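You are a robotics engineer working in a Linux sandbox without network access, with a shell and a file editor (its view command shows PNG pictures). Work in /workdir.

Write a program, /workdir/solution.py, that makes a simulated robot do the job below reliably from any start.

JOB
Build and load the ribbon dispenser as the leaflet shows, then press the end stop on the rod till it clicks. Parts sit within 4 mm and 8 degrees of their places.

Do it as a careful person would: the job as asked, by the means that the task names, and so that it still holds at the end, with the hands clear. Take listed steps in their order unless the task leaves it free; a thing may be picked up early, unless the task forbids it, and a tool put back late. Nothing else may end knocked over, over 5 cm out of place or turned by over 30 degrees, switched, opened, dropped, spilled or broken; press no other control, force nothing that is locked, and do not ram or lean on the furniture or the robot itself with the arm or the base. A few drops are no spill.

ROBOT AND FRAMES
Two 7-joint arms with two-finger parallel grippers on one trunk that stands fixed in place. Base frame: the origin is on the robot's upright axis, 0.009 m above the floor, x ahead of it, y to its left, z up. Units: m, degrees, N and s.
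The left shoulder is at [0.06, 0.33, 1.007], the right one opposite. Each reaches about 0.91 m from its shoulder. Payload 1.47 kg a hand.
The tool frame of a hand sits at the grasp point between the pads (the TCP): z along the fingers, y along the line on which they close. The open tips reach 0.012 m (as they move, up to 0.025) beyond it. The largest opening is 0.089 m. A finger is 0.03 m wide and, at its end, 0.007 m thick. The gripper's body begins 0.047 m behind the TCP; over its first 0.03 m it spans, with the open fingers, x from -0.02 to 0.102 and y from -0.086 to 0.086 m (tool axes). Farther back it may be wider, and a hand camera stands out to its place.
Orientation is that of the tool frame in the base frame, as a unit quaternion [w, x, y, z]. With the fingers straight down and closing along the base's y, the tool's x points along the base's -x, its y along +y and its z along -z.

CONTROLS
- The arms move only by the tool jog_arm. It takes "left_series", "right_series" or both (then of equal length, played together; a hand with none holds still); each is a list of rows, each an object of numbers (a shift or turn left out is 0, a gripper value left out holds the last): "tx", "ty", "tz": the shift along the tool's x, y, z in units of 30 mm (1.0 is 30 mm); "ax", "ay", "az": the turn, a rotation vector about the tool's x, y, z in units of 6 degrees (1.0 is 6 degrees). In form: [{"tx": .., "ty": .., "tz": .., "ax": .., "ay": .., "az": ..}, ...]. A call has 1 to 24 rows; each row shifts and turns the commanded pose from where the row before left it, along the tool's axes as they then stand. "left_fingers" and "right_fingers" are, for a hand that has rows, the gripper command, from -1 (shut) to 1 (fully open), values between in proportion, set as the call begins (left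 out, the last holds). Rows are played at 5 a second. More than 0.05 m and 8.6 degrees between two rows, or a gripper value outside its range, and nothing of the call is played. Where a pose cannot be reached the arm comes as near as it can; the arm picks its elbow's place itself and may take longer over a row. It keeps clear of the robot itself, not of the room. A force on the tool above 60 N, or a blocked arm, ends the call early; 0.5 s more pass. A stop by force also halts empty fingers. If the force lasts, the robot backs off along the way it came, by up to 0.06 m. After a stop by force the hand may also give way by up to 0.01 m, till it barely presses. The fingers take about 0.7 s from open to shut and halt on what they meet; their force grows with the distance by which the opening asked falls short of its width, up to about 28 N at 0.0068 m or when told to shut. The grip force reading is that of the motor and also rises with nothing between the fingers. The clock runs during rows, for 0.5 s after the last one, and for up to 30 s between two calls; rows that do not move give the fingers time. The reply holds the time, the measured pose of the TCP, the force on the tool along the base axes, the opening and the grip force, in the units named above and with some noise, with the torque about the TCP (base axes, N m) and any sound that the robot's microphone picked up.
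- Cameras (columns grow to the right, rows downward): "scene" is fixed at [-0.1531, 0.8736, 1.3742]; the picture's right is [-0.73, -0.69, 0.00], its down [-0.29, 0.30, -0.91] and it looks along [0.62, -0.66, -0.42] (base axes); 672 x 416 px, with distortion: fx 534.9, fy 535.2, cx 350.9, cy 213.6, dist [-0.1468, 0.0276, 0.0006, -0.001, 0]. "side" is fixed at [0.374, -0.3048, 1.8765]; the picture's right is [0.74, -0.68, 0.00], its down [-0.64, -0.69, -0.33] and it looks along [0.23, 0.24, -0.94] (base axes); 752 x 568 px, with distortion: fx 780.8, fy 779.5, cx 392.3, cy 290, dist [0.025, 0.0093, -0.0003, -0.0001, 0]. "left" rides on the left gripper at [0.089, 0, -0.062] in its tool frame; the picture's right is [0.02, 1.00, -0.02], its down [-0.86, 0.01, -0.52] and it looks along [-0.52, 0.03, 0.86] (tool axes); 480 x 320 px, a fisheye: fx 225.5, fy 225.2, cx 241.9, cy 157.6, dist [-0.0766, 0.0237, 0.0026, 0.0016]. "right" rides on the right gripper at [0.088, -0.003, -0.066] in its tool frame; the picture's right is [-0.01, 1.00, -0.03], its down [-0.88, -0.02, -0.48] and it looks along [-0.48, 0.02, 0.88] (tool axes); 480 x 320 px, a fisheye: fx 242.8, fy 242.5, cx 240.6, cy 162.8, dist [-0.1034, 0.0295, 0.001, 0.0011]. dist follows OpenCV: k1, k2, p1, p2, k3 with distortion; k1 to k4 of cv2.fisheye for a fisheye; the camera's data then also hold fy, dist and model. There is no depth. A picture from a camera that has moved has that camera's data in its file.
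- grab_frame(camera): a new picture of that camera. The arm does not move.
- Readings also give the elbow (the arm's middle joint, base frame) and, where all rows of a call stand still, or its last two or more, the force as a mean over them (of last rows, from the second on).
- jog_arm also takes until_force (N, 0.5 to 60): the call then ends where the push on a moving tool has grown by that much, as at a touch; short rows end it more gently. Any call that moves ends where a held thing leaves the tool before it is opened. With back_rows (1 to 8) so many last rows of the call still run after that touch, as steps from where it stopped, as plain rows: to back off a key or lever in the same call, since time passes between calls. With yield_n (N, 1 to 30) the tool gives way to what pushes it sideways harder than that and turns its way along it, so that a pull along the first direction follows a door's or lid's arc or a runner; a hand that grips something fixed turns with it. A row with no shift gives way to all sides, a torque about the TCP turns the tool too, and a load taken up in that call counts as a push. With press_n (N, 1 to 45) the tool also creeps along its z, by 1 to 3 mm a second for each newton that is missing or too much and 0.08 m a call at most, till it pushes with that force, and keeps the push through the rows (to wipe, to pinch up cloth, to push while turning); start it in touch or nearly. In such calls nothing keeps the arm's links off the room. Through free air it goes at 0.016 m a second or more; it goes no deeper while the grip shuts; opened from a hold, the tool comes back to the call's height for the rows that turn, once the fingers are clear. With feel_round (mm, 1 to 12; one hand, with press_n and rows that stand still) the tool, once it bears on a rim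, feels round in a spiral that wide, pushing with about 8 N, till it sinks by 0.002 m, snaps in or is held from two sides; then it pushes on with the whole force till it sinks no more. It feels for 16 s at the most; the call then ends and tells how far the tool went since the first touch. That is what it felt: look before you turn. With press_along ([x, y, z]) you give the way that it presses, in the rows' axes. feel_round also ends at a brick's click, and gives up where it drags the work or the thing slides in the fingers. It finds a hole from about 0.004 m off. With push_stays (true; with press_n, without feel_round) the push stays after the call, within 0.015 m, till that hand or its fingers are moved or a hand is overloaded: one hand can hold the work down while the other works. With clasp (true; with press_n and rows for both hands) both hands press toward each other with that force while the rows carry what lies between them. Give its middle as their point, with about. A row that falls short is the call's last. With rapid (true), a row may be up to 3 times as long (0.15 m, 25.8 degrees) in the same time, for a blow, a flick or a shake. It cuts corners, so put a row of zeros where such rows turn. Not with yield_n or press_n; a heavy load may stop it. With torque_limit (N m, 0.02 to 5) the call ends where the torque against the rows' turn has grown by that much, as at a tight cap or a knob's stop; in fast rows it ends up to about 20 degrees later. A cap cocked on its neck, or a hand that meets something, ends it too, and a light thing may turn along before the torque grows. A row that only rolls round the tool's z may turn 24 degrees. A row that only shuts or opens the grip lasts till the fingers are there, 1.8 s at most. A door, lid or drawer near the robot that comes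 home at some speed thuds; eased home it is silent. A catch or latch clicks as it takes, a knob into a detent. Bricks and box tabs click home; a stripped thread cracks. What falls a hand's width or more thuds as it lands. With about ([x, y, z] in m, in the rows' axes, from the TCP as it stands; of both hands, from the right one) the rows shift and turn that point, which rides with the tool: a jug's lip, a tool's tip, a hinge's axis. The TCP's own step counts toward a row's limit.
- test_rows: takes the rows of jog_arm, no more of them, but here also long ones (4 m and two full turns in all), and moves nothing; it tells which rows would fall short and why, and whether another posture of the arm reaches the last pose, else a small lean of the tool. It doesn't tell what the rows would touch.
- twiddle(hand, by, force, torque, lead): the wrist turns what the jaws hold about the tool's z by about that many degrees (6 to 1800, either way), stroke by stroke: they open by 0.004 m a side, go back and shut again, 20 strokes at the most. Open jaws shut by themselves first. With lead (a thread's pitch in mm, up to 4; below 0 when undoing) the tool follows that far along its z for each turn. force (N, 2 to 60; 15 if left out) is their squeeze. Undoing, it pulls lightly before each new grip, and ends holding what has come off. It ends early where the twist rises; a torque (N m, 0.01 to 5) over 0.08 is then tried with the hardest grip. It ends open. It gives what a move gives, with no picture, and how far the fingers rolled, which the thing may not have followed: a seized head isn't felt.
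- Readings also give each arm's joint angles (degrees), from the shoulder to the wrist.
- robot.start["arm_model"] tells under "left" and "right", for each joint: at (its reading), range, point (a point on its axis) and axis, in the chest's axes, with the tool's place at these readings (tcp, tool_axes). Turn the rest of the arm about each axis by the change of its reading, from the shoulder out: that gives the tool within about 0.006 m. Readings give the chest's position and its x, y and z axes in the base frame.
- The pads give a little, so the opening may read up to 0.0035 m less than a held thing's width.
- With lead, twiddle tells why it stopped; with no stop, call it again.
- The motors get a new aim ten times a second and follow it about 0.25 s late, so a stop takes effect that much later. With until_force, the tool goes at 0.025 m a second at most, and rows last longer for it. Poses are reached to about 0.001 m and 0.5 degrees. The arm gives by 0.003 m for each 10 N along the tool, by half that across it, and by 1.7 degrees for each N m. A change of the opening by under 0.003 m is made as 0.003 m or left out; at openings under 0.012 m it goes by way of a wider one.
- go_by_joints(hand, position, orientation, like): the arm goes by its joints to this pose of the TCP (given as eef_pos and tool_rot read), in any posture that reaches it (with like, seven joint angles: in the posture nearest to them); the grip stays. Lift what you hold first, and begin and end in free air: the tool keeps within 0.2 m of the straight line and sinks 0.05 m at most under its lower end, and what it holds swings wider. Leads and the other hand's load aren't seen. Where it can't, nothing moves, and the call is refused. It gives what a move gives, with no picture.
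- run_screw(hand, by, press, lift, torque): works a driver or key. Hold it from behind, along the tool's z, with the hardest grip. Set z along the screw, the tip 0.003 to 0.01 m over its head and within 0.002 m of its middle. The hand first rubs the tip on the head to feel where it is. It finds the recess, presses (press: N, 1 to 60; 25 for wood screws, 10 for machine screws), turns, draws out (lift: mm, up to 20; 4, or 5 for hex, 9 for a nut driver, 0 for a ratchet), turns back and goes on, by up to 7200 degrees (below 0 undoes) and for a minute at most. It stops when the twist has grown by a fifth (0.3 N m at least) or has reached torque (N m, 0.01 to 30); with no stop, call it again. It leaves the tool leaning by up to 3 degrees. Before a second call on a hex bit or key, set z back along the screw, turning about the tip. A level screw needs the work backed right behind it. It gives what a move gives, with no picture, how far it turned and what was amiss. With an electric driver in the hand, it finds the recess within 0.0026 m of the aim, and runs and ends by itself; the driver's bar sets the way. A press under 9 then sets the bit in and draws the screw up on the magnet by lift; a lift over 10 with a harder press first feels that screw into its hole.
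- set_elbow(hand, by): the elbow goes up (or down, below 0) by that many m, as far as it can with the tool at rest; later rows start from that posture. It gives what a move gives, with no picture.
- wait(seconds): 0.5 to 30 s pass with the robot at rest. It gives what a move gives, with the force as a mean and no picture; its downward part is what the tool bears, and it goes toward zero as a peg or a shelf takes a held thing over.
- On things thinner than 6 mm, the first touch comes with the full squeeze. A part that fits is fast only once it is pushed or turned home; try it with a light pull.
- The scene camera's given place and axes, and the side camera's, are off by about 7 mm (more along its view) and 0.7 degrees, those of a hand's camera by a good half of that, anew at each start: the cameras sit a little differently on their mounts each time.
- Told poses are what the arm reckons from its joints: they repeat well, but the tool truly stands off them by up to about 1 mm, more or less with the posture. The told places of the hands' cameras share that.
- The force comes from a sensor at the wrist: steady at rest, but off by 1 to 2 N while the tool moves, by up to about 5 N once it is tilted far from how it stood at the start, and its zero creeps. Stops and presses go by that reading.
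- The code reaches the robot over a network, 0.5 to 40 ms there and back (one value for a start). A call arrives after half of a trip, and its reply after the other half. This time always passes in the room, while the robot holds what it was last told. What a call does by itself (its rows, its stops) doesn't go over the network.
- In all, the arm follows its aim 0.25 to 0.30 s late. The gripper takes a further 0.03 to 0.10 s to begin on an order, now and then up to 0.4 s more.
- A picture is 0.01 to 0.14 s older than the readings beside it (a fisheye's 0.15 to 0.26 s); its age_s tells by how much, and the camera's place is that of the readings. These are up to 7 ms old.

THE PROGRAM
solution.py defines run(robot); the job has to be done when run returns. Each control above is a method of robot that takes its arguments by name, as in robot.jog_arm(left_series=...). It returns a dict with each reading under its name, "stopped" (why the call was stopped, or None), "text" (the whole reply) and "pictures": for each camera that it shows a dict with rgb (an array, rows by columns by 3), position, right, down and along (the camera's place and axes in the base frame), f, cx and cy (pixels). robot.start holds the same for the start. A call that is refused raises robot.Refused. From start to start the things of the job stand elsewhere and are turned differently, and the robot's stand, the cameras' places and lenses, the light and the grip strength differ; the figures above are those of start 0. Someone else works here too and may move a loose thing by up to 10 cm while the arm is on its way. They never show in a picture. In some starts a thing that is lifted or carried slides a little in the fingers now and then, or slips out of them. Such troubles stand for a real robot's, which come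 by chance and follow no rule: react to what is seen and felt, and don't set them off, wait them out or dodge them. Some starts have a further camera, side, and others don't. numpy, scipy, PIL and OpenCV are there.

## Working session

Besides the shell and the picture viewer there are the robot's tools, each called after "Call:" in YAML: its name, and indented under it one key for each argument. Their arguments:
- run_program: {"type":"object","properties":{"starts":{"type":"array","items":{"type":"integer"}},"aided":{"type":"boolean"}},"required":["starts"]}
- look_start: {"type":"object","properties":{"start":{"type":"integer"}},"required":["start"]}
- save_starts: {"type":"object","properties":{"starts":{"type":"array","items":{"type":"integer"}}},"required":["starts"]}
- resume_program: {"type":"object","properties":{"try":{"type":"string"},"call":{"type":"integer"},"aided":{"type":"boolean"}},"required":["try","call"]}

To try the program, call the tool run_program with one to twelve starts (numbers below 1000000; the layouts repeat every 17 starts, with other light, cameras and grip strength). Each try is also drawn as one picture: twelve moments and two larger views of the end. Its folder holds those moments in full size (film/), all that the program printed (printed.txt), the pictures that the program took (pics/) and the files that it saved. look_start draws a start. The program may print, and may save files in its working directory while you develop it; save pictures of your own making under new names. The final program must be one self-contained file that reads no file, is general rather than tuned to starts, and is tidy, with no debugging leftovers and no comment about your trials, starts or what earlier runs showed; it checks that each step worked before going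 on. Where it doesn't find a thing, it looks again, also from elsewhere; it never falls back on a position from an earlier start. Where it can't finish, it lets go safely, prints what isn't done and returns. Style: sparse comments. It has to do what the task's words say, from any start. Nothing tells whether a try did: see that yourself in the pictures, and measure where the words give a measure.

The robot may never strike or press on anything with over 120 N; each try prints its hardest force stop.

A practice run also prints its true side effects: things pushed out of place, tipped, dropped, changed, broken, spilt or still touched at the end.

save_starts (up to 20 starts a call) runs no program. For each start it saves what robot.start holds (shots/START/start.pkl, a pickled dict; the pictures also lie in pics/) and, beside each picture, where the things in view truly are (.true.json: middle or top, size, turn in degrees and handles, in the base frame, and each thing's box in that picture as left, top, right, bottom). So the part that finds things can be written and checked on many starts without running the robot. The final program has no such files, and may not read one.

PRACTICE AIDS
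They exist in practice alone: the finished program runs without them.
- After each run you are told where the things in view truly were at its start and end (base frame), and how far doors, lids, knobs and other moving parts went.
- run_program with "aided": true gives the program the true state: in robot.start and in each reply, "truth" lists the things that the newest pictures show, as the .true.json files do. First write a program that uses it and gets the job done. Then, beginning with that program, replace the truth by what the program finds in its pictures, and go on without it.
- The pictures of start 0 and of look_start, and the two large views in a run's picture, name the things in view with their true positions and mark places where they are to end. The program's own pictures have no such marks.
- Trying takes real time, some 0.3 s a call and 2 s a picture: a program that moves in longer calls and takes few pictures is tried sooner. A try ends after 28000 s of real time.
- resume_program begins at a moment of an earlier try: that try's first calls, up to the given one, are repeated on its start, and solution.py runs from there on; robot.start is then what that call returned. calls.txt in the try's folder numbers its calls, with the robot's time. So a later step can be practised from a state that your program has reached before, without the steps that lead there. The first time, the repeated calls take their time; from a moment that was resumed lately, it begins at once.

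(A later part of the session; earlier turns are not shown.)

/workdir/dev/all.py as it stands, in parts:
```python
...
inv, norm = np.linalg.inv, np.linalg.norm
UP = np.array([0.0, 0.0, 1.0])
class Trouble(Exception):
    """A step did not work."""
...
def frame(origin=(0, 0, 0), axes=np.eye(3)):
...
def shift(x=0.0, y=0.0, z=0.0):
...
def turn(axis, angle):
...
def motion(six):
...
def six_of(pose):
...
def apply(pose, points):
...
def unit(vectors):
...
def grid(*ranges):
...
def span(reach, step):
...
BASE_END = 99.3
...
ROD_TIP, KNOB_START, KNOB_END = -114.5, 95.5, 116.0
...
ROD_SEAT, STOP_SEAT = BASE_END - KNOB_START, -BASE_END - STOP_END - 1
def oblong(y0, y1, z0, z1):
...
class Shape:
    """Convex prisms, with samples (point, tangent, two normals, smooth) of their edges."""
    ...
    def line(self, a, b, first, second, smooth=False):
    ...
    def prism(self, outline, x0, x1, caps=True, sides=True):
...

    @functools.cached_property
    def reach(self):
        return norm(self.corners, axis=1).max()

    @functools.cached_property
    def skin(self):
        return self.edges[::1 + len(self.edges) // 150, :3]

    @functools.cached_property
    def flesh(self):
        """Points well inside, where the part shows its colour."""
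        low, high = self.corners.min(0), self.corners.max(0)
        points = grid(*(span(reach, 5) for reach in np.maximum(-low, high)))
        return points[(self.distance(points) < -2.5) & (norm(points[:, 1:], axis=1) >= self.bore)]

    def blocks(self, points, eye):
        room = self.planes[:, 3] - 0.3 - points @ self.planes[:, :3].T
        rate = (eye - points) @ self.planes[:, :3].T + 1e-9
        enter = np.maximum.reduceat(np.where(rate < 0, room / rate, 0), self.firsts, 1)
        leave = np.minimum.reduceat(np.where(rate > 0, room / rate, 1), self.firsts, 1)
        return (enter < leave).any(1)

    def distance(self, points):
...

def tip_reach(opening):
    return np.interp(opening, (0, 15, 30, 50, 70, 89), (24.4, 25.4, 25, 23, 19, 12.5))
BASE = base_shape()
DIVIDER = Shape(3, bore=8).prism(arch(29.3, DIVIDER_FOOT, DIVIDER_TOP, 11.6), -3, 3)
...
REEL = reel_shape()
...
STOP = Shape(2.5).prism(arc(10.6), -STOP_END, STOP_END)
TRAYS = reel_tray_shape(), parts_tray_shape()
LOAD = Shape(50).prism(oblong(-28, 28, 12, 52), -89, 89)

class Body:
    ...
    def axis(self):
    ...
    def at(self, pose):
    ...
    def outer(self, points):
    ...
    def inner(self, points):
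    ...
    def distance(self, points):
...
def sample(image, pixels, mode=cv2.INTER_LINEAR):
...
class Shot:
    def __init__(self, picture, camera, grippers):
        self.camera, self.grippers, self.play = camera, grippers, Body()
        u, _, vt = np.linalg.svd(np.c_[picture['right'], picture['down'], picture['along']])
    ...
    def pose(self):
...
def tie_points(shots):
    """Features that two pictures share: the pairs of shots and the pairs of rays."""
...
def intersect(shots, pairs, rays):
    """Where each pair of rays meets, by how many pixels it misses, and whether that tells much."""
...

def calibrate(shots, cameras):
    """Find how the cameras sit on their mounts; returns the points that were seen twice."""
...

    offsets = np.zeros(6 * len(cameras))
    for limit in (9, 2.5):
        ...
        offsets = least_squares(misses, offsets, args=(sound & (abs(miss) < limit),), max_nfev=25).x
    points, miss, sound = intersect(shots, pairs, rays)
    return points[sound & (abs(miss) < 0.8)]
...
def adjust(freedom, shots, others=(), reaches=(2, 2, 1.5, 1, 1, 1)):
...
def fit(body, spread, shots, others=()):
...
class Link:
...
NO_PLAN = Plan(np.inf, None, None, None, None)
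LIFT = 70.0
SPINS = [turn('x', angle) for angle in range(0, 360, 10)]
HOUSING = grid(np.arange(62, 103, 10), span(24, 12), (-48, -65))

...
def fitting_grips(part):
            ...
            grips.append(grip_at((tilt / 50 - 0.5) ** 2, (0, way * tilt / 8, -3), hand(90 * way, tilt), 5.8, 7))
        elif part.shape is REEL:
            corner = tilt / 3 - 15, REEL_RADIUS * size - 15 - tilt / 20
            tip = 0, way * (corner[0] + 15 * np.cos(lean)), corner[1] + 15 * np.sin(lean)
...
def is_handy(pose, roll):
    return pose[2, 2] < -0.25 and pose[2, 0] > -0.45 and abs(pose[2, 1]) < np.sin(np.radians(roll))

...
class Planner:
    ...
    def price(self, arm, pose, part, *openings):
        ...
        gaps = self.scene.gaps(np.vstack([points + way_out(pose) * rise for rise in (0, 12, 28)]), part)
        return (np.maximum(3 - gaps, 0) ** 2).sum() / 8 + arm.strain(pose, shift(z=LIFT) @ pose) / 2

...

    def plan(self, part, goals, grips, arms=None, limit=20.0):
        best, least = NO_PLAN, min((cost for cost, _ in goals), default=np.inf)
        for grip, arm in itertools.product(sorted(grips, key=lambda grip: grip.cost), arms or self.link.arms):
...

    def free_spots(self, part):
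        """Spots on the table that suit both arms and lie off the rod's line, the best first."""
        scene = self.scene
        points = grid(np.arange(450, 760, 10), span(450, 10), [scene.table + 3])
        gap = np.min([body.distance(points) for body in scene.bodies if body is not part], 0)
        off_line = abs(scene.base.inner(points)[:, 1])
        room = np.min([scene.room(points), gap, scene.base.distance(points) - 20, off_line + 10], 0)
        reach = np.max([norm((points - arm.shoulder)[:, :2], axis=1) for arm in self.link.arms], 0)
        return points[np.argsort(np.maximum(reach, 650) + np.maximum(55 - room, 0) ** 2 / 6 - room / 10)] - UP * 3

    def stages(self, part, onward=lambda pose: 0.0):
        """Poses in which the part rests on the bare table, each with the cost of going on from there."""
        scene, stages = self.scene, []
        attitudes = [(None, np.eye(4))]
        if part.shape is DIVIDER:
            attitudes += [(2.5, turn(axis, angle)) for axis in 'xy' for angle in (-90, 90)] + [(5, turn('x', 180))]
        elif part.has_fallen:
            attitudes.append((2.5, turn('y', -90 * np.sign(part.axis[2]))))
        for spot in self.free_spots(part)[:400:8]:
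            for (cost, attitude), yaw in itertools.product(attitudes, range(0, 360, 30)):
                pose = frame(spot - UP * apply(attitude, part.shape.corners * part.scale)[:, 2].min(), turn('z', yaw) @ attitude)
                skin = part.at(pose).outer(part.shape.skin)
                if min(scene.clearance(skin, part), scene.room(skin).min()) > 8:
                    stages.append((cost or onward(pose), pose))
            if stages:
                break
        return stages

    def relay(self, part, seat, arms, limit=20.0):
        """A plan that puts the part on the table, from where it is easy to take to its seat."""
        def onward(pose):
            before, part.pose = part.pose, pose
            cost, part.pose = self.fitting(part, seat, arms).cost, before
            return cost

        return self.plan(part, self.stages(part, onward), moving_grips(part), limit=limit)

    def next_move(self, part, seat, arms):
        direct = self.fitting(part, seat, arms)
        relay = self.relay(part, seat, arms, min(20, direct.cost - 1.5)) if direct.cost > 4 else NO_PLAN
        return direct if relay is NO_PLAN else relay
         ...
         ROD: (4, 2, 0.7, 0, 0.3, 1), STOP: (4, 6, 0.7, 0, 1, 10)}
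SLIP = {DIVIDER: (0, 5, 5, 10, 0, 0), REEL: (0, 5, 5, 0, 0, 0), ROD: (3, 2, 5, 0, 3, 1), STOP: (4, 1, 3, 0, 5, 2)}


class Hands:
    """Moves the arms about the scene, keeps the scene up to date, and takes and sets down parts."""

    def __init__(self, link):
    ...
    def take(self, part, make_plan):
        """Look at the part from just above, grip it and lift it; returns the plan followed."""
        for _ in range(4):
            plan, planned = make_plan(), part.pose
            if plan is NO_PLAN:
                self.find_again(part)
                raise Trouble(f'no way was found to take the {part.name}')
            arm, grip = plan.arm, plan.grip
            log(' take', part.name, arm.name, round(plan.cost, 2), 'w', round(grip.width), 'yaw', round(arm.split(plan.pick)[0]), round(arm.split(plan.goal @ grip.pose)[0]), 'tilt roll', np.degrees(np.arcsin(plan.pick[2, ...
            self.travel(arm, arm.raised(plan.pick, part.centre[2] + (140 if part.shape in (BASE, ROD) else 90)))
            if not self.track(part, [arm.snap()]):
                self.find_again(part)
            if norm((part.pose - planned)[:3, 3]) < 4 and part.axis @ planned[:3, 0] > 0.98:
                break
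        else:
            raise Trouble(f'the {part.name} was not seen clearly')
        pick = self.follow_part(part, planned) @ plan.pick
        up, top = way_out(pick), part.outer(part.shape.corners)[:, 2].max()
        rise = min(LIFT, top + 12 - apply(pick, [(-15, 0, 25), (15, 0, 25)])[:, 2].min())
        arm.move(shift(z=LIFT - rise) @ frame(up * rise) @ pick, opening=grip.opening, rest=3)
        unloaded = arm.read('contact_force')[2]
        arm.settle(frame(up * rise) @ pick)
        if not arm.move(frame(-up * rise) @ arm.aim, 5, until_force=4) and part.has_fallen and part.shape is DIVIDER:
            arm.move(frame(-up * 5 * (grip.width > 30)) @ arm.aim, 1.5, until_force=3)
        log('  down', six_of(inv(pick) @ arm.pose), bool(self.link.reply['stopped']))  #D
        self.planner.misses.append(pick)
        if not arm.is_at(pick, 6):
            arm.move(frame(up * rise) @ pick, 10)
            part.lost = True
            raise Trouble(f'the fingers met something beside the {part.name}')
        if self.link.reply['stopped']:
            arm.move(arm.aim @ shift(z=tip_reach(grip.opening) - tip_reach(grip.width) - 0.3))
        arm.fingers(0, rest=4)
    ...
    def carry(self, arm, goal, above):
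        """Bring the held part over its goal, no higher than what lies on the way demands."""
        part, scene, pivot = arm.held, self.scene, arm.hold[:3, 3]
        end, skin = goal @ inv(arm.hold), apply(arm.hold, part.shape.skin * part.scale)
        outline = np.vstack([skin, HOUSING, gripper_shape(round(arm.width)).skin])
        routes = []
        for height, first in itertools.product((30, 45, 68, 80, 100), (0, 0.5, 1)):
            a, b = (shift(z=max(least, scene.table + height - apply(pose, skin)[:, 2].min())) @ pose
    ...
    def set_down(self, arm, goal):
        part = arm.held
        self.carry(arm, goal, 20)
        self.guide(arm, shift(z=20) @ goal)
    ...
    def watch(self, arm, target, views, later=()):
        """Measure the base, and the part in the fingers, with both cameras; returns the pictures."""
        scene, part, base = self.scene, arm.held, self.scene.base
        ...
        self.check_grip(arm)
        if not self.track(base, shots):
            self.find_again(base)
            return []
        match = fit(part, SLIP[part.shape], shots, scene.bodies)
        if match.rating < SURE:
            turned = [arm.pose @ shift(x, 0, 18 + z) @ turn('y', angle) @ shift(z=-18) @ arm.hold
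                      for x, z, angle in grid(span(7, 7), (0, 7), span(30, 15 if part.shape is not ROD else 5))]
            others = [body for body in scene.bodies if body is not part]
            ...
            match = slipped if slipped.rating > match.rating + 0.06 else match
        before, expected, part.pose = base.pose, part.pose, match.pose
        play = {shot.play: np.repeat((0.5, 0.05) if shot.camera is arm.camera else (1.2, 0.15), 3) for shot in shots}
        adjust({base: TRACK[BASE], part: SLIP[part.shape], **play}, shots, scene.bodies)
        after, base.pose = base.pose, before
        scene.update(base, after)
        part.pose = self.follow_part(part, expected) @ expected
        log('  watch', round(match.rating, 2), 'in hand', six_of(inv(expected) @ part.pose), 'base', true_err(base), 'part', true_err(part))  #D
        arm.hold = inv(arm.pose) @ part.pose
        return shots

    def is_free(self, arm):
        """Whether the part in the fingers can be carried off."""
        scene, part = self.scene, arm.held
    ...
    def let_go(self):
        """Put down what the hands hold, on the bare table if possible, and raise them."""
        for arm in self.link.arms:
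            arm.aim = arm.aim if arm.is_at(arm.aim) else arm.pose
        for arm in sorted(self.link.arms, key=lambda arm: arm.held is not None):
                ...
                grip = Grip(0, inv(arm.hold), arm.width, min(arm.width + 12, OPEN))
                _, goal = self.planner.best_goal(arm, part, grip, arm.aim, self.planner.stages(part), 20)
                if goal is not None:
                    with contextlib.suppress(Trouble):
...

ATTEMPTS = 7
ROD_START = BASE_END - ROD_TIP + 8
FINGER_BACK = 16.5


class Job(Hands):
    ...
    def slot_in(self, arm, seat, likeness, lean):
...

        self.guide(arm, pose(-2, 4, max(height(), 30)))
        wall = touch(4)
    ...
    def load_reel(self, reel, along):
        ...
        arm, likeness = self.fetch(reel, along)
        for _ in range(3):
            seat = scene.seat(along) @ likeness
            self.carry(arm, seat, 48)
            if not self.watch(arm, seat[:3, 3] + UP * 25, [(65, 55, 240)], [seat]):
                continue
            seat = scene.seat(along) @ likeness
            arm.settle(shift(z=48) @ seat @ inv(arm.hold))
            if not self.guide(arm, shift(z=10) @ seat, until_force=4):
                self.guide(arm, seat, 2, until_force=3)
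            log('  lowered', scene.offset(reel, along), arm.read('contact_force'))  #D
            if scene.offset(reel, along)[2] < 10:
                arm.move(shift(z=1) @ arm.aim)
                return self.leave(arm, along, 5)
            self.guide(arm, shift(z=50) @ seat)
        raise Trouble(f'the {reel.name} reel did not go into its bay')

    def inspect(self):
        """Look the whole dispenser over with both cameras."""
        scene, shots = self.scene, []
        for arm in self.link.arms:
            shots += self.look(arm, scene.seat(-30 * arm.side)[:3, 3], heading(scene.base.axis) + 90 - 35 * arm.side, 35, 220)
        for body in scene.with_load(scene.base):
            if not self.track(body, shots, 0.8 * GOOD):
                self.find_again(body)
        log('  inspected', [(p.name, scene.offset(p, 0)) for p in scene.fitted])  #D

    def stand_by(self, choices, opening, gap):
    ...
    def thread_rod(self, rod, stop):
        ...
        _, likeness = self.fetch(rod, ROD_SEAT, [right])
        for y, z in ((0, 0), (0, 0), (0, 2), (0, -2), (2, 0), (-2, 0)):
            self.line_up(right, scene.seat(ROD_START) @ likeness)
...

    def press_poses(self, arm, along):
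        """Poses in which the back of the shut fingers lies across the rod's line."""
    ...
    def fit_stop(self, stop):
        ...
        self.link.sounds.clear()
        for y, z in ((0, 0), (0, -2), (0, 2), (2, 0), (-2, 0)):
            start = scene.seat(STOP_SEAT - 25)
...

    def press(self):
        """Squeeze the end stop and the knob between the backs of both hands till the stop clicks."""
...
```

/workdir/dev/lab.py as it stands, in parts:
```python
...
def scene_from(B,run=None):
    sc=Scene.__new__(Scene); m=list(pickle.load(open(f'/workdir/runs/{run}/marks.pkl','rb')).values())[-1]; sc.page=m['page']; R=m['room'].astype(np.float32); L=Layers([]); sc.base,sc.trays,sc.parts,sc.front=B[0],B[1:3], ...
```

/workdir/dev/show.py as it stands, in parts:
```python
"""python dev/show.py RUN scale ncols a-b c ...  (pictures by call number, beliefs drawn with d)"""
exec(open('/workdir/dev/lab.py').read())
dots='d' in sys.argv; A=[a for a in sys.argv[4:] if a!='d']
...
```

View /workdir/v/a.png

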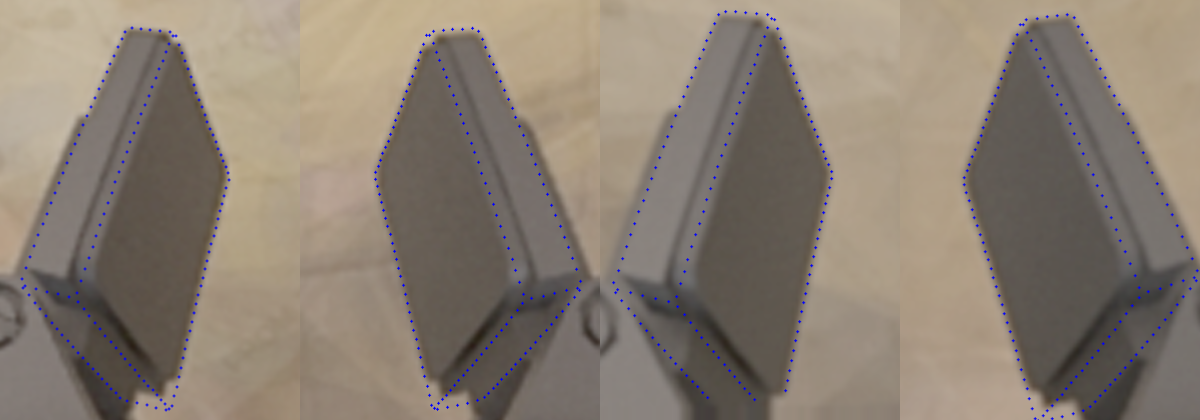

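```bash
cd /workdir; cat > /tmp/e6.py <<'EOF'
exec(open('/workdir/dev/ed.py').read())
between('20_shapes','@functools.cache\ndef gripper_shape','def tip_reach','''@functools.cache
def gripper_shape(opening):
    shape, tip = Shape(5), tip_reach(opening)
    for side in (-1, 1):
        links = [(0, tip - 45), (22, tip - 45), (42, -70), (10 - opening / 2, -70)]
        for outline, half in ((oblong(0, 7, tip - 45, tip), 15), (oblong(7, 13, tip - 45, tip - 7), 9), (links, 18)):
            shape.prism(np.add(outline, (opening / 2, 0)) * (side, 1), -half, half)
    return shape.prism(oblong(-60, 60, -200, -66), -35, 38)


def fingertips_shape():
    """The open fingers' outline as their own camera sees it."""
    shape = Shape(1.5)
    for side in (-1, 1):
        shape.prism(oblong(side * 46, side * 50, -20, 8), -12, 12, caps=False, sides=False)
        rim = np.array([(15, 51.4, -5), (15, 51.4, 10), (15, 44.4, 10), (-15, 44.4, 10), (-15, 44.4, -24)]) * (1, side, 1)
        for a, b in zip(rim, rim[1:]):
            shape.line(a, b, (1, 0, 0), (1, 0, 0))
    return shape


''')
sub('20_shapes','LOAD = Shape','FINGERTIPS = fingertips_shape()\nLOAD = Shape')
sub('30_camera','self.camera, self.grippers, self.play = camera, grippers, Body()','self.picture, self.camera, self.grippers, self.play = picture, camera, grippers, Body()')
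between('35_calib','def calibrate','    offsets = np.zeros','''def sight_fingers(shots):
    """One camera's first picture, its hand's grasp point, and where the fingers show that point to be."""
    mean = Shot({**shots[0].picture, 'rgb': np.mean([shot.rgb for shot in shots], 0)}, shots[0].camera, [])
    tool = min(shots[0].grippers, key=lambda gripper: norm(gripper.centre - mean.pose[:3, 3]))
    match = best_of([fit(Body(FINGERTIPS, tool.pose @ frame(start)), (5, 5, 5, 0, 0, 0.5), [mean])
                     for start in grid(span(6, 6), span(6, 6), span(6, 6))])
    log('  fingers', round(match.rating, 2), six_of(inv(tool.pose) @ match.pose)[:3])  #D
    return mean, tool.centre, apply(inv(mean.pose), match.centre)


def calibrate(shots, cameras):
    """Find how the cameras sit on their mounts; returns the points that were seen twice."""
    pairs, rays = tie_points(shots)
    spread = np.array([3, 3, 6, 0.35, 0.35, 0.35])
    sightings = [sight_fingers([shot for shot in shots if shot.camera is camera]) for camera in cameras]

    def misses(offsets, keep):
        for camera, six in zip(cameras, offsets.reshape(-1, 6)):
            camera.pose = motion(six * spread)
        miss = intersect(shots, pairs[keep], rays[keep])[1]
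        strays = np.ravel([apply(shot.pose, seen) - told for shot, told, seen in sightings])
        return np.r_[np.sign(miss) * np.sqrt(np.log1p((miss / limit * 6) ** 2)), FW * strays, offsets]

''')
EOF
python /tmp/e6.py; cat > /tmp/t8.py <<'EOF'
__name__='x'; exec(open('/tmp/t7.py').read())
E=[]; log=lambda *a:E.append([a[1],*a[2]]); t=time.time(); D=[]
for s in S:
    s.grippers=[Body(None,s.tcp)]; a=sight_fingers([s])[2]; p=s.camera.pose; s.camera.pose=np.eye(4); D.append(norm(sight_fingers([s])[2]-a)); E.pop()
E=np.array(E); good=[k for k,s in enumerate(S) if s.i[:-1] not in('11','12','15')]
print(E.min(0),E.mean(0),E[good].mean(0),E[good].std(0),np.sort(D)[-4:],(time.time()-t)/56)
EOF
python /tmp/t8.py
```

```text
[ 0.8  -0.64 -0.78 -2.18] [ 0.83  0.72  0.59 -0.14] [0.83 0.48 0.48 0.1 ] [0.01 0.47 0.52 0.37] [0.19 0.24 0.27 0.32] 0.20914669973509653
```

```bash
cd /workdir; cat > /tmp/t9.py <<'EOF'
exec(open('/workdir/dev/lab.py').read())
log=lambda *a:None
np.set_printoptions(precision=1)
_tp=tie_points
for run in sys.argv[1:]:
    A=replay(run,[(0,520)]); S=A[:20]; cams=[[s.camera for s in S if s.d['cam']==h][0] for h in('left','right')]
    T=_tp(S); tie_points=lambda s:T
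    for FW in (0,10,40):
        calibrate(S,cams); out=[]
        for c in cams:
            E=[]
            for s in [s for s in A[22:] if s.camera is c]:
                tb=[b for b in s.T if b.name=='base']
                if not tb or norm(tb[0].centre-s.pose[:3,3])>290 or norm(tb[0].centre-s.B[0].centre)>9: continue
                b=s.B[0].at(frame(tb[0].centre,s.B[0].pose)); b.scale=tb[0].t['size'][0]/.1986
                m=fit(b,(4,4,4,0,0,2),[s],s.B[1:])
                if m.rating>.55: E.append(m.centre-b.centre)
            out+=[np.median(E,0),np.std(E,0)]
        print(run,FW,*out)
EOF
(python /tmp/t9.py 022_start12 022_start11 022_start3 > /tmp/o1 &  python /tmp/t9.py 022_start15 022_start5 017_start0 > /tmp/o2; wait); cat /tmp/o1 /tmp/o2 | sed 's/  */ /g'
```

```text
022_start12 0 [ 2.4 -0.8 2.1] [1.5 0.4 0.4] [ 0.7 -2.7 3.5] [0.7 0.6 0.9]
022_start12 10 [ 0.2 -0.1 0.3] [0.4 0.4 0.3] [-0.6 -0.8 1.7] [0.3 0.5 1. ]
022_start12 40 [-0. 0.3 0.2] [0.2 0.4 0.4] [-0.5 -0.4 1. ] [0.3 0.7 0.9]
022_start11 0 [1.9 0.2 1.3] [1.1 0.6 0.5] [-0.2 1.4 2.1] [0.4 0.8 0.4]
022_start11 10 [0.7 0.4 0.5] [0.7 0.4 0.3] [-0.7 1.8 2.1] [0.5 0.9 0.5]
022_start11 40 [0.2 0.4 0.2] [0.6 0.4 0.4] [-0.6 1.7 2.3] [0.4 0.9 0.5]
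022_start3 0 [-0.2 -1. 0.8] [0.3 0.3 0.3] [-0.1 0.1 1. ] [0.3 0.7 0.3]
022_start3 10 [-0.2 -0.4 0.9] [0.3 0.2 0.3] [-0. 0.1 0.9] [0.3 0.6 0.3]
022_start3 40 [-0.3 -0. 0.9] [0.4 0.2 0.4] [ 0.1 -0.1 0.8] [0.3 0.6 0.3]
022_start15 0 [ 0.7 -0.7 1.7] [0.9 0.5 0.2] [-0.8 -0.1 2.9] [0.5 0.9 0.6]
022_start15 10 [-0.1 -0.1 0.2] [0.3 0.2 0.3] [-0.8 0.4 1.5] [0.4 0.8 0.6]
022_start15 40 [-0.1 0. 0. ] [0.2 0.2 0.3] [-0.7 0.5 1.1] [0.4 0.8 0.6]
022_start5 0 [-0.5 -0.1 0.6] [0.4 0.2 0.2] [-1. 0.1 0.3] [0.5 0.3 0.2]
022_start5 10 [-0.7 0.4 -0. ] [0.3 0.2 0.4] [-1.2 0.8 -0. ] [0.5 0.4 0.1]
022_start5 40 [-0.7 0.6 -0.1] [0.4 0.2 0.4] [-1.2 0.9 -0. ] [0.4 0.4 0.1]
017_start0 0 [ 0. 0.6 -0. ] [0.4 0.4 0.3] [-0.8 0.6 -0.3] [0.4 0.3 0.2]
017_start0 10 [0. 0.8 0.1] [0.4 0.4 0.3] [-0.5 0.2 0.1] [0.3 0.3 0.2]
017_start0 40 [0. 0.9 0. ] [0.4 0.4 0.3] [-0.4 -0.1 0.4] [0.3 0.3 0.2]
```

```bash
cd /workdir; sed -i 's/FW \* strays/40 * strays/' src/35_calib.py; cat > /tmp/t6.py <<'EOF'
exec(open('/workdir/dev/lab.py').read())
log=lambda *a:None
for run in sys.argv[1:]:
    S=replay(run,[(0,90)])[:20]; cams=[[s.camera for s in S if s.d['cam']==h][0] for h in('left','right')]; calibrate(S,cams)
    pairs,rays=tie_points(S); P,miss,sound=intersect(S,pairs,rays); ok=sound&(abs(miss)<4)
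    k=np.array([[S[i].d['cam']=='right' for i in p] for p in pairs]).sum(1)
    print(run,[round(np.median(abs(miss[ok&(k==j)])),2).item() for j in range(3)],*[six_of(c.pose).round(1) for c in cams],[(s.focal.round().tolist(),s.lens.round(3).tolist()) for s in (S[0],S[5])])
    print(' '.join(f"{s.d['cam'][0]}{np.median(abs(miss[ok&(pairs==i).any(1)])):.2f}" for i,s in enumerate(S)))
EOF
python /tmp/t6.py 022_start12 022_start11 022_start15 022_start5
```

```text
022_start12 [0.23, 0.42, 0.5] [ 3.   3.8 -0.9 -0.   0.1  0.3] [ 3.1  1.6  8.8 -0.2 -0.3 -0.4] [([228.0, 228.0], [0.002, 0.003, 0.034, -0.074, 1.0]), ([237.0, 237.0], [0.002, -0.003, 0.01, -0.084, 1.0])]
l0.34 l0.29 l0.28 l0.35 l0.39 r0.38 r0.33 r0.43 r0.62 r0.43 l0.40 l0.29 l0.51 l0.30 l0.28 r0.57 r0.50 r0.64 r0.41 r0.60
022_start11 [0.27, 0.26, 0.28] [-2.4  4.1 -1.1  0.2  0.3 -0.1] [ 1.7 -2.9  4.6  0.2  0.5 -0.2] [([212.0, 212.0], [0.002, 0.005, 0.011, -0.014, 1.0]), ([244.0, 243.0], [0.001, 0.004, 0.018, -0.106, 1.0])]
l0.24 l0.30 l0.26 l0.23 l0.28 r0.33 r0.27 r0.31 r0.29 r0.20 l0.27 l0.31 l0.33 l0.25 l0.27 r0.42 r0.50 r0.60 r0.23 r0.21
022_start15 [0.28, 0.38, 0.34] [ 3.2  1.7 11.5  0.2  0.   0.2] [ 1.   3.2  0.8  0.   0.1 -0.1] [([229.0, 229.0], [0.001, 0.005, 0.023, -0.09, 1.0]), ([238.0, 237.0], [0.002, -0.0, 0.019, -0.078, 1.0])]
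l0.45 l0.48 l0.33 l0.38 l0.45 r0.39 r0.42 r0.40 r0.49 r0.37 l0.40 l0.42 l0.59 l0.23 l0.23 r0.56 r0.34 r0.35 r0.37 r0.25
022_start5 [0.26, 0.21, 0.25] [ 3.3  0.3  3.9  0.2 -0.2  0.2] [ 3.5 -3.1 -3.1 -0.1 -0.1 -0.1] [([238.0, 237.0], [0.002, 0.003, 0.017, -0.093, 1.0]), ([248.0, 248.0], [0.001, 0.005, 0.013, -0.108, 1.0])]
l0.26 l0.31 l0.22 l0.24 l0.33 r0.22 r0.23 r0.22 r0.25 r0.19 l0.27 l0.26 l0.40 l0.20 l0.20 r0.40 r0.51 r0.38 r0.24 r0.21
```

```bash
cd /workdir; cat > /tmp/t6.py <<'EOF'
exec(open('/workdir/dev/lab.py').read())
log=lambda *a:None
for run in sys.argv[1:]:
    S=replay(run,[(0,90)])[:20]; cams=[[s.camera for s in S if s.d['cam']==h][0] for h in('left','right')]; calibrate(S,cams)
    pairs,rays=tie_points(S); P,miss,sound=intersect(S,pairs,rays); ok=sound&(abs(miss)<3); pairs,rays=pairs[ok],rays[ok]
    c=np.array([[S[i].d['cam']=='right' for i in p] for p in pairs]).astype(int); k=c.sum(1)
    th=np.arccos(rays[...,2:]); pl=unit(rays[...,:2])*th; x0=np.ravel([six_of(c_.pose) for c_ in cams])
    def f(x,mode,raw=False):
        for cam,six in zip(cams,x[:12].reshape(2,6)): cam.pose=motion(six)
        L=x[12:20].reshape(2,4)[c]*.01*(mode==1); q=pl*(1+L[...,:1]+L[...,3:]*th**2)+L[...,1:3]; a=norm(q,axis=-1,keepdims=True)
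        for s,six in zip(S,x[20:].reshape(-1,6)): s.play.pose=motion(six*[1,1,1,.1,.1,.1])
        m=intersect(S,pairs,np.concatenate([unit(q)*np.sin(a),np.cos(a)],-1))[1]
        return m if raw else np.r_[np.sign(m)*np.sqrt(np.log1p((m/.42)**2)),x[:12]/np.tile([3,3,6,.35,.35,.35],2),x[12:]]
    for mode in (0,1,2):
        x=least_squares(f,np.r_[x0,np.zeros(8+120*(mode==2))],args=(mode,),max_nfev=12).x; m=f(x,mode,True)
        print(run,mode,[round(np.median(abs(m[k==j])),2).item() for j in range(3)],x[:3].round(1),x[6:9].round(1),x[12:20].round(1) if mode==1 else norm(x[20:].reshape(-1,6)[:,:3],axis=1).round(1))
EOF
python /tmp/t6.py 022_start12 022_start11 022_start15 022_start5 | sed 's/  */ /g'
```

```text
022_start12 0 [0.26, 0.32, 0.33] [ 4.1 1.1 -3. ] [5.8 0.5 5.7] []
022_start12 1 [0.25, 0.31, 0.32] [ 3.7 0.9 -3.9] [5.7 0.4 5.5] [-0.1 0.1 0.5 -0.1 -0.3 -0.2 0.2 0.4]
022_start12 2 [0.2, 0.19, 0.2] [ 3.3 3.2 -2.1] [2.3 0.7 7.2] [0.2 0.8 0.5 0.9 0.5 0.7 0.5 0.9 0.7 0.8 0.6 0.7 0.7 0.3 0.3 0.1 0.2 0.9 1. 0.8]
022_start11 0 [0.24, 0.19, 0.25] [-2.1 2.1 -2.7] [ 2. -2.8 4.6] []
022_start11 1 [0.23, 0.18, 0.25] [-2. 2.9 -2.6] [ 1.9 -2. 5.4] [-0.1 -0.1 -0.2 0.1 0.1 0.3 -0.8 -0.1]
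022_start11 2 [0.18, 0.14, 0.18] [-2.3 3. -1.9] [ 2.4 -3.2 5.1] [0.5 0.6 0.5 0.3 0.6 0.8 0.6 0.3 0.7 1.3 0.5 0.4 0.5 0.3 0.4 0.4 0.6 1. 0.4 0.4]
022_start15 0 [0.3, 0.29, 0.25] [4.3 1.4 9.7] [ 1.8 3.7 -1. ] []
022_start15 1 [0.29, 0.25, 0.27] [ 4.3 1.9 10. ] [1.6 4.2 1. ] [-0.1 -0.5 -0.5 -0. 0.4 -0.1 -0.6 -0.1]
022_start15 2 [0.24, 0.18, 0.17] [ 3.9 0.7 11. ] [1.6 2.6 0.3] [0.3 0.4 0.6 0.5 0.2 0.7 0.6 0.6 0.6 0.9 0.7 0.4 0.8 0.5 0.6 0.8 0.7 0.7 1. 0.6]
022_start5 0 [0.24, 0.19, 0.23] [ 4.3 -0.5 3.1] [ 4.5 -3.3 -3.5] []
022_start5 1 [0.24, 0.19, 0.23] [ 4.4 -0.3 3.4] [ 4.5 -3.1 -3.8] [ 0.1 0. -0.2 -0. -0.1 0.1 -0.2 -0.1]
022_start5 2 [0.23, 0.17, 0.21] [4.1 0.5 3.7] [ 4. -3.5 -3.2] [0.3 0.4 0.4 0.6 0.5 0.6 0.6 0.7 0.4 0.4 0.6 0.3 0.4 0.2 0.2 0.5 0.2 0.6 0.3 0.8]
```

```bash
cd /workdir; cat > /tmp/e7.py <<'EOF'
exec(open('/workdir/dev/ed.py').read())
between('35_calib','def calibrate','    points, miss, sound = intersect','''def calibrate(shots, cameras):
    """Find how the cameras sit on their mounts; returns the points that were seen twice."""
    pairs, rays = tie_points(shots)
    sightings = [sight_fingers([shot for shot in shots if shot.camera is camera]) for camera in cameras]
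    bodies = [*cameras, *(shot.play for shot in shots)]
    spreads = np.array([(3, 3, 6, 0.35, 0.35, 0.35)] * len(cameras) + [(0.7, 0.7, 0.7, 0.08, 0.08, 0.08)] * len(shots))

    def misses(offsets, keep):
        for body, spread, six in zip(bodies, spreads, offsets.reshape(-1, 6)):
            body.pose = motion(six * spread)
        miss = intersect(shots, pairs[keep], rays[keep])[1]
        strays = np.ravel([apply(shot.pose, seen) - told for shot, told, seen in sightings])
        return np.r_[np.sign(miss) * np.sqrt(np.log1p((miss / limit * 6) ** 2)), 10 * strays, offsets]

    offsets = np.zeros(spreads.size)
    for limit, count in ((9, 6 * len(cameras)), (2.5, spreads.size)):
        _, miss, sound = intersect(shots, pairs, rays)
        offsets[:count] = least_squares(misses, offsets[:count], args=(sound & (abs(miss) < limit),), max_nfev=14).x
''')
between('90_job','        for y, z in ((0, 0), (0, 0), (0, 2)','    def press_poses','''        for _ in range(4):
            if not scene.is_threaded(rod):
                self.line_up(right, scene.seat(ROD_START) @ likeness)
                if not self.watch(right, scene.seat(BASE_END + 10)[:3, 3], [(30, 10, 200), (-5, 65, 200)]):
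                    continue
            if self.push_through(rod, likeness):
                return self.leave(right, ROD_SEAT)
        raise Trouble('the rod did not go through the holes')

    def push_through(self, rod, likeness):
        """Slide the rod home while the left hand backs the base; draw it out again if it jams."""
        scene, (left, right) = self.scene, self.link.arms
        wall, entry = scene.seat(-BASE_END) @ shift(-14.5), scene.seat(BASE_END)
        straddling = [wall @ turn('x', roll) @ hand(180) @ shift(z=-15) for roll in (0, 10, 20)]
        left.move(self.stand_by({left: straddling}, 28, 8)[left], 3, until_force=3)
        asides, slants, short = list(FEELERS), list(FEELERS * 0.3), np.inf
        while asides and slants and short > 3:
            line = entry @ motion(np.r_[0, asides[0], 0, slants[0]]) @ inv(entry)
            right.settle(line @ scene.seat(min(scene.offset(rod, 0)[0] / scene.scale + 8, ROD_START)) @ likeness @ inv(right.hold))
            self.guide(right, line @ scene.seat(ROD_SEAT - 4) @ likeness, until_force=6)
            short = scene.offset(rod, ROD_SEAT)[0]
            log('  pushed', scene.offset(rod, ROD_SEAT), right.read('contact_force'), left.read('contact_force'))  #D
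            (asides if short > 195 * scene.scale else slants).pop(0)
        if short > 3:
            self.guide(right, scene.seat(ROD_START) @ likeness)
        left.move(frame(scene.base.axis * -25) @ left.aim, 10)
        left.move(shift(z=LIFT) @ left.aim)
        return short <= 3

''')
between('90_job','        for y, z in ((0, 0), (0, -2), (0, 2)','    def press(self)','''        for _ in range(3):
            start = scene.seat(STOP_SEAT - 25)
            self.line_up(left, start @ likeness)
            if self.watch(left, start[:3, 3], [(35, 60, 200)]) and self.slide_on(stop, likeness):
                return self.leave(left, STOP_SEAT)
        stop.way_known = False
        raise Trouble('the end stop did not go onto the rod')

    def slide_on(self, stop, likeness):
        """Push the end stop over the rod's tip while the right hand backs the knob."""
        scene, (left, right) = self.scene, self.link.arms
        backing = self.stand_by({right: self.press_poses(right, ROD_SEAT + KNOB_END)}, 0, 18)[right]
        right.move(backing, 3, until_force=3)
        for y, z in FEELERS:
            left.settle(scene.seat(STOP_SEAT - 18) @ shift(0, y, z - 0.7) @ likeness @ inv(left.hold))
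            left.move(frame(scene.base.axis * 30) @ left.aim, 3, until_force=7)
            self.check_grip(left)
            short = (right.pose - backing)[:3, 3] @ scene.base.axis - scene.offset(stop, STOP_SEAT)[0]
            log('  slid', round(short, 1), scene.offset(stop, STOP_SEAT), right.read('contact_force'), left.read('contact_force'))  #D
            if short <= 7:
                break
            self.guide(left, scene.seat(STOP_SEAT - 25) @ likeness, 3)
        right.move(frame(scene.base.axis * 15) @ right.aim, 3)
        return short <= 7

''')
sub('90_job','FINGER_BACK = 16.5\n','FINGER_BACK = 16.5\nFEELERS = np.array([(0, 0), (0, -3), (2.6, 1.5), (-2.6, 1.5), (0, 3), (2.6, -1.5), (-2.6, -1.5)])\n')
sub('90_job','ATTEMPTS = 7','ATTEMPTS = 9')
sub('90_job','''        if part.shape is REEL:
            part.pose = scene.seat(along)''','''        if part.shape is not STOP:
            part.pose = scene.seat(along)''')
sub('90_job','self.guide(arm, pose(-2, 4, max(height(), 30)))','self.guide(arm, pose(-2, 4, height()))\n        self.guide(arm, pose(-2, 4, 28), until_force=4)')
sub('80_hands','STOP: (4, 1, 3, 0, 5, 2)','STOP: (4, 0, 3, 0, 5, 1)')
sub('80_hands','outline = np.vstack([skin, HOUSING,','outline = np.vstack([skin, skin - SLIDE * arm.aim[2, :3], HOUSING,')
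sub('80_hands','(30, 45, 68, 80, 100)','(38, 52, 70, 83, 93, 110)')
sub('80_hands','''

class Hands:''','''
SLIDE = 16.0


class Hands:''')
sub('80_hands','\n\nSLIDE','\nSLIDE')
sub('80_hands','no higher than what lies on the way demands.','just high enough to clear things should it slide.')
between('80_hands','''        if not self.track(base, shots):
            self.find_again(base)
            return []''','        match = fit(part, SLIP','')
sub('80_hands','''        before, expected, part.pose = base.pose, part.pose, match.pose
        play = {shot.play: np.repeat((0.5, 0.05) if shot.camera is arm.camera else (1.2, 0.15), 3) for shot in shots}
        adjust({base: TRACK[BASE], part: SLIP[part.shape], **play}, shots, scene.bodies)
        after, base.pose = base.pose, before
        scene.update(base, after)
''','''        expected, part.pose = part.pose, match.pose
        if in_place := self.track(base, shots):
            play = {shot.play: np.repeat((0.5, 0.05) if shot.camera is arm.camera else (1.5, 0.15), 3) for shot in shots}
            moved = base.at(base.pose)
            adjust({moved: TRACK[BASE], part: SLIP[part.shape], **play}, shots, scene.bodies[1:])
            scene.update(base, moved.pose)
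''')
sub('80_hands','''        arm.hold = inv(arm.pose) @ part.pose
        return shots
''','''        arm.hold = inv(arm.pose) @ part.pose
        if not in_place:
            self.find_again(base)
        return in_place
''')
sub('80_hands','with both cameras; returns the pictures.','with both cameras; False if the base had moved away.')
sub('80_hands','grid(span(7, 7), (0, 7), span(30','grid(span(7, 7), (0, 7, 14), span(30')
sub('80_hands','''        for arm in self.link.arms:
            arm.aim = arm.aim if''','''        self.link.call('wait', seconds=1.0)
        for arm in self.link.arms:
            arm.aim = arm.aim if''')
sub('70_plan','(np.maximum(3 - gaps, 0) ** 2).sum() / 8 +','(np.maximum(3 - gaps, 0) ** 2 / 8 - 4 * np.minimum(gaps, 0)).sum() +')
sub('70_plan','pose[2, 0] > -0.45','pose[2, 0] > -0.68')
between('70_plan','    def free_spots','    def next_move','''    def free_spots(self, part):
        """A few spots on the table that lie off the rod's line: for both arms, then for each."""
        scene, found = self.scene, []
        points = grid(np.arange(450, 760, 10), span(450, 10), [scene.table + 3])
        gap = np.min([body.distance(points) for body in scene.bodies if body is not part], 0)
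        off_line = abs(scene.base.inner(points)[:, 1])
        room = np.min([scene.room(points), gap, scene.base.distance(points) - 20, off_line + 10], 0)
        reaches = [norm((points - arm.shoulder)[:, :2], axis=1) for arm in self.link.arms]
        for reach in (np.maximum(np.maximum(*reaches), 650), *reaches):
            ranked = points[np.argsort(reach + np.maximum(55 - room, 0) ** 2 / 6 - room / 10)] - UP * 3
            fresh = (spot for spot in ranked[:400:8] if all(norm(spot - other) > 60 for other in found))
            for spot in fresh:
                if self.stages(part, spot):
                    found.append(spot)
                    yield spot
                    break

    def stages(self, part, spot):
        """Poses in which the part rests on the bare table at a spot."""
        scene, stages, attitudes = self.scene, [], [np.eye(4)]
        if part.shape is DIVIDER:
            attitudes += [turn(axis, angle) for axis in 'xy' for angle in (-90, 90)] + [turn('x', 180)]
        elif part.has_fallen:
            attitudes.append(turn('y', -90 * np.sign(part.axis[2])))
        for attitude, yaw in itertools.product(attitudes, range(0, 360, 30)):
            pose = frame(spot - UP * apply(attitude, part.shape.corners * part.scale)[:, 2].min(), turn('z', yaw) @ attitude)
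            skin = part.at(pose).outer(part.shape.skin)
            if min(scene.clearance(skin, part), scene.room(skin).min()) > 8:
                stages.append(pose)
        return stages

    def relay(self, part, seat, arms, limit=LIMIT):
        """A plan that puts the part on the table, from where it is easy to take to its seat."""
        def onward(pose):
            if pose[2, 2] < 0.5:
                return 10 + 2 * pose[0, 2] if abs(pose[2, 0]) > 0.5 else 5 - 3 * pose[2, 2]
            before, part.pose = part.pose, pose
            cost, part.pose = self.fitting(part, seat, arms).cost, before
            return cost

        best, grips = NO_PLAN, moving_grips(part)
        for spot in self.free_spots(part):
            goals = [(onward(pose), pose) for pose in self.stages(part, spot)]
            best = min(best, self.plan(part, goals, grips, limit=min(limit, best.cost)), key=lambda plan: plan.cost)
            if best.cost < 4:
                break
        return best

''')
sub('70_plan','limit=20.0):\n        best, least','limit=LIMIT):\n        best, least')
sub('70_plan','min(20, direct.cost - 1.5)','min(LIMIT, direct.cost - 1.5)')
sub('70_plan','LIFT = 70.0\n','LIFT = 70.0\nLIMIT = 24.0\n')
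sub('80_hands','''                _, goal = self.planner.best_goal(arm, part, grip, arm.aim, self.planner.stages(part), 20)
''','''                goals = [(3 - 3 * pose[2, 2], pose) for spot in planner.free_spots(part) for pose in planner.stages(part, spot)]
                _, goal = planner.best_goal(arm, part, grip, arm.aim, goals, LIMIT)
''')
sub('80_hands','''            part = arm.held
            if part and arm.opening''','''            part, planner = arm.held, self.planner
            if part and arm.opening''')
EOF
python /tmp/e7.py; bash dev/build.sh; sed -i 's/for FW in (0,10,40)/for FW in (10,)/' /tmp/t9.py; (python /tmp/t9.py 022_start12 022_start11 022_start3 > /tmp/o1 &  python /tmp/t9.py 022_start15 022_start5 017_start0 > /tmp/o2; wait); cat /tmp/o1 /tmp/o2 | sed 's/  */ /g'
cat > /tmp/t5.py <<'EOF'
exec(open('/workdir/dev/lab.py').read())
run='022_start10'; S=replay(run); sc=scene_from(S[-1].B,run); m=list(pickle.load(open(f'/workdir/runs/{run}/marks.pkl','rb')).values())[-1]
L=Layers([]); im=cv2.cvtColor(np.minimum(m['room']*5.,255).astype(np.uint8),cv2.COLOR_GRAY2BGR)
for b in sc.bodies[:3]: cv2.polylines(im,[cv2.convexHull(L.cells(b.outer(b.shape.corners)).astype(np.int32))],True,(0,0,255))
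tot=w=0
for s in S[:10]:
    p,k=L.cover(s,sc.table); tot=tot+sample(s.rgb,p)*k[...,None]**3; w=w+k[...,None]**3
sheet([im[::-1,::-1],(tot/(w+1e-9)).astype(np.uint8)[::-1,::-1,::-1]],1); print(sc.front)
EOF
python /tmp/t5.py
```

```text
2143 solution.py
022_start12 10 [0.1 0.5 0.1] [0.2 0.4 0.3] [-0.3 -0.6 1. ] [0.3 0.6 0.8]
022_start11 10 [0.1 0.6 0.1] [0.5 0.4 0.4] [-0.5 1.7 2.2] [0.4 0.9 0.5]
022_start3 10 [-0.5 0.2 1.1] [0.5 0.2 0.4] [ 0. -0.1 0.8] [0.3 0.6 0.3]
022_start15 10 [-0.2 0.1 0. ] [0.2 0.3 0.3] [-0.8 0.5 1.1] [0.4 0.8 0.6]
022_start5 10 [-0.7 0.9 -0.1] [0.5 0.3 0.5] [-1.5 1.1 -0. ] [0.4 0.4 0.2]
017_start0 10 [ 0.1 1. -0.3] [0.3 0.4 0.3] [-0.4 -0.1 0.4] [0.4 0.3 0.2]
(np.float64(-0.2), np.float64(528.0))
```

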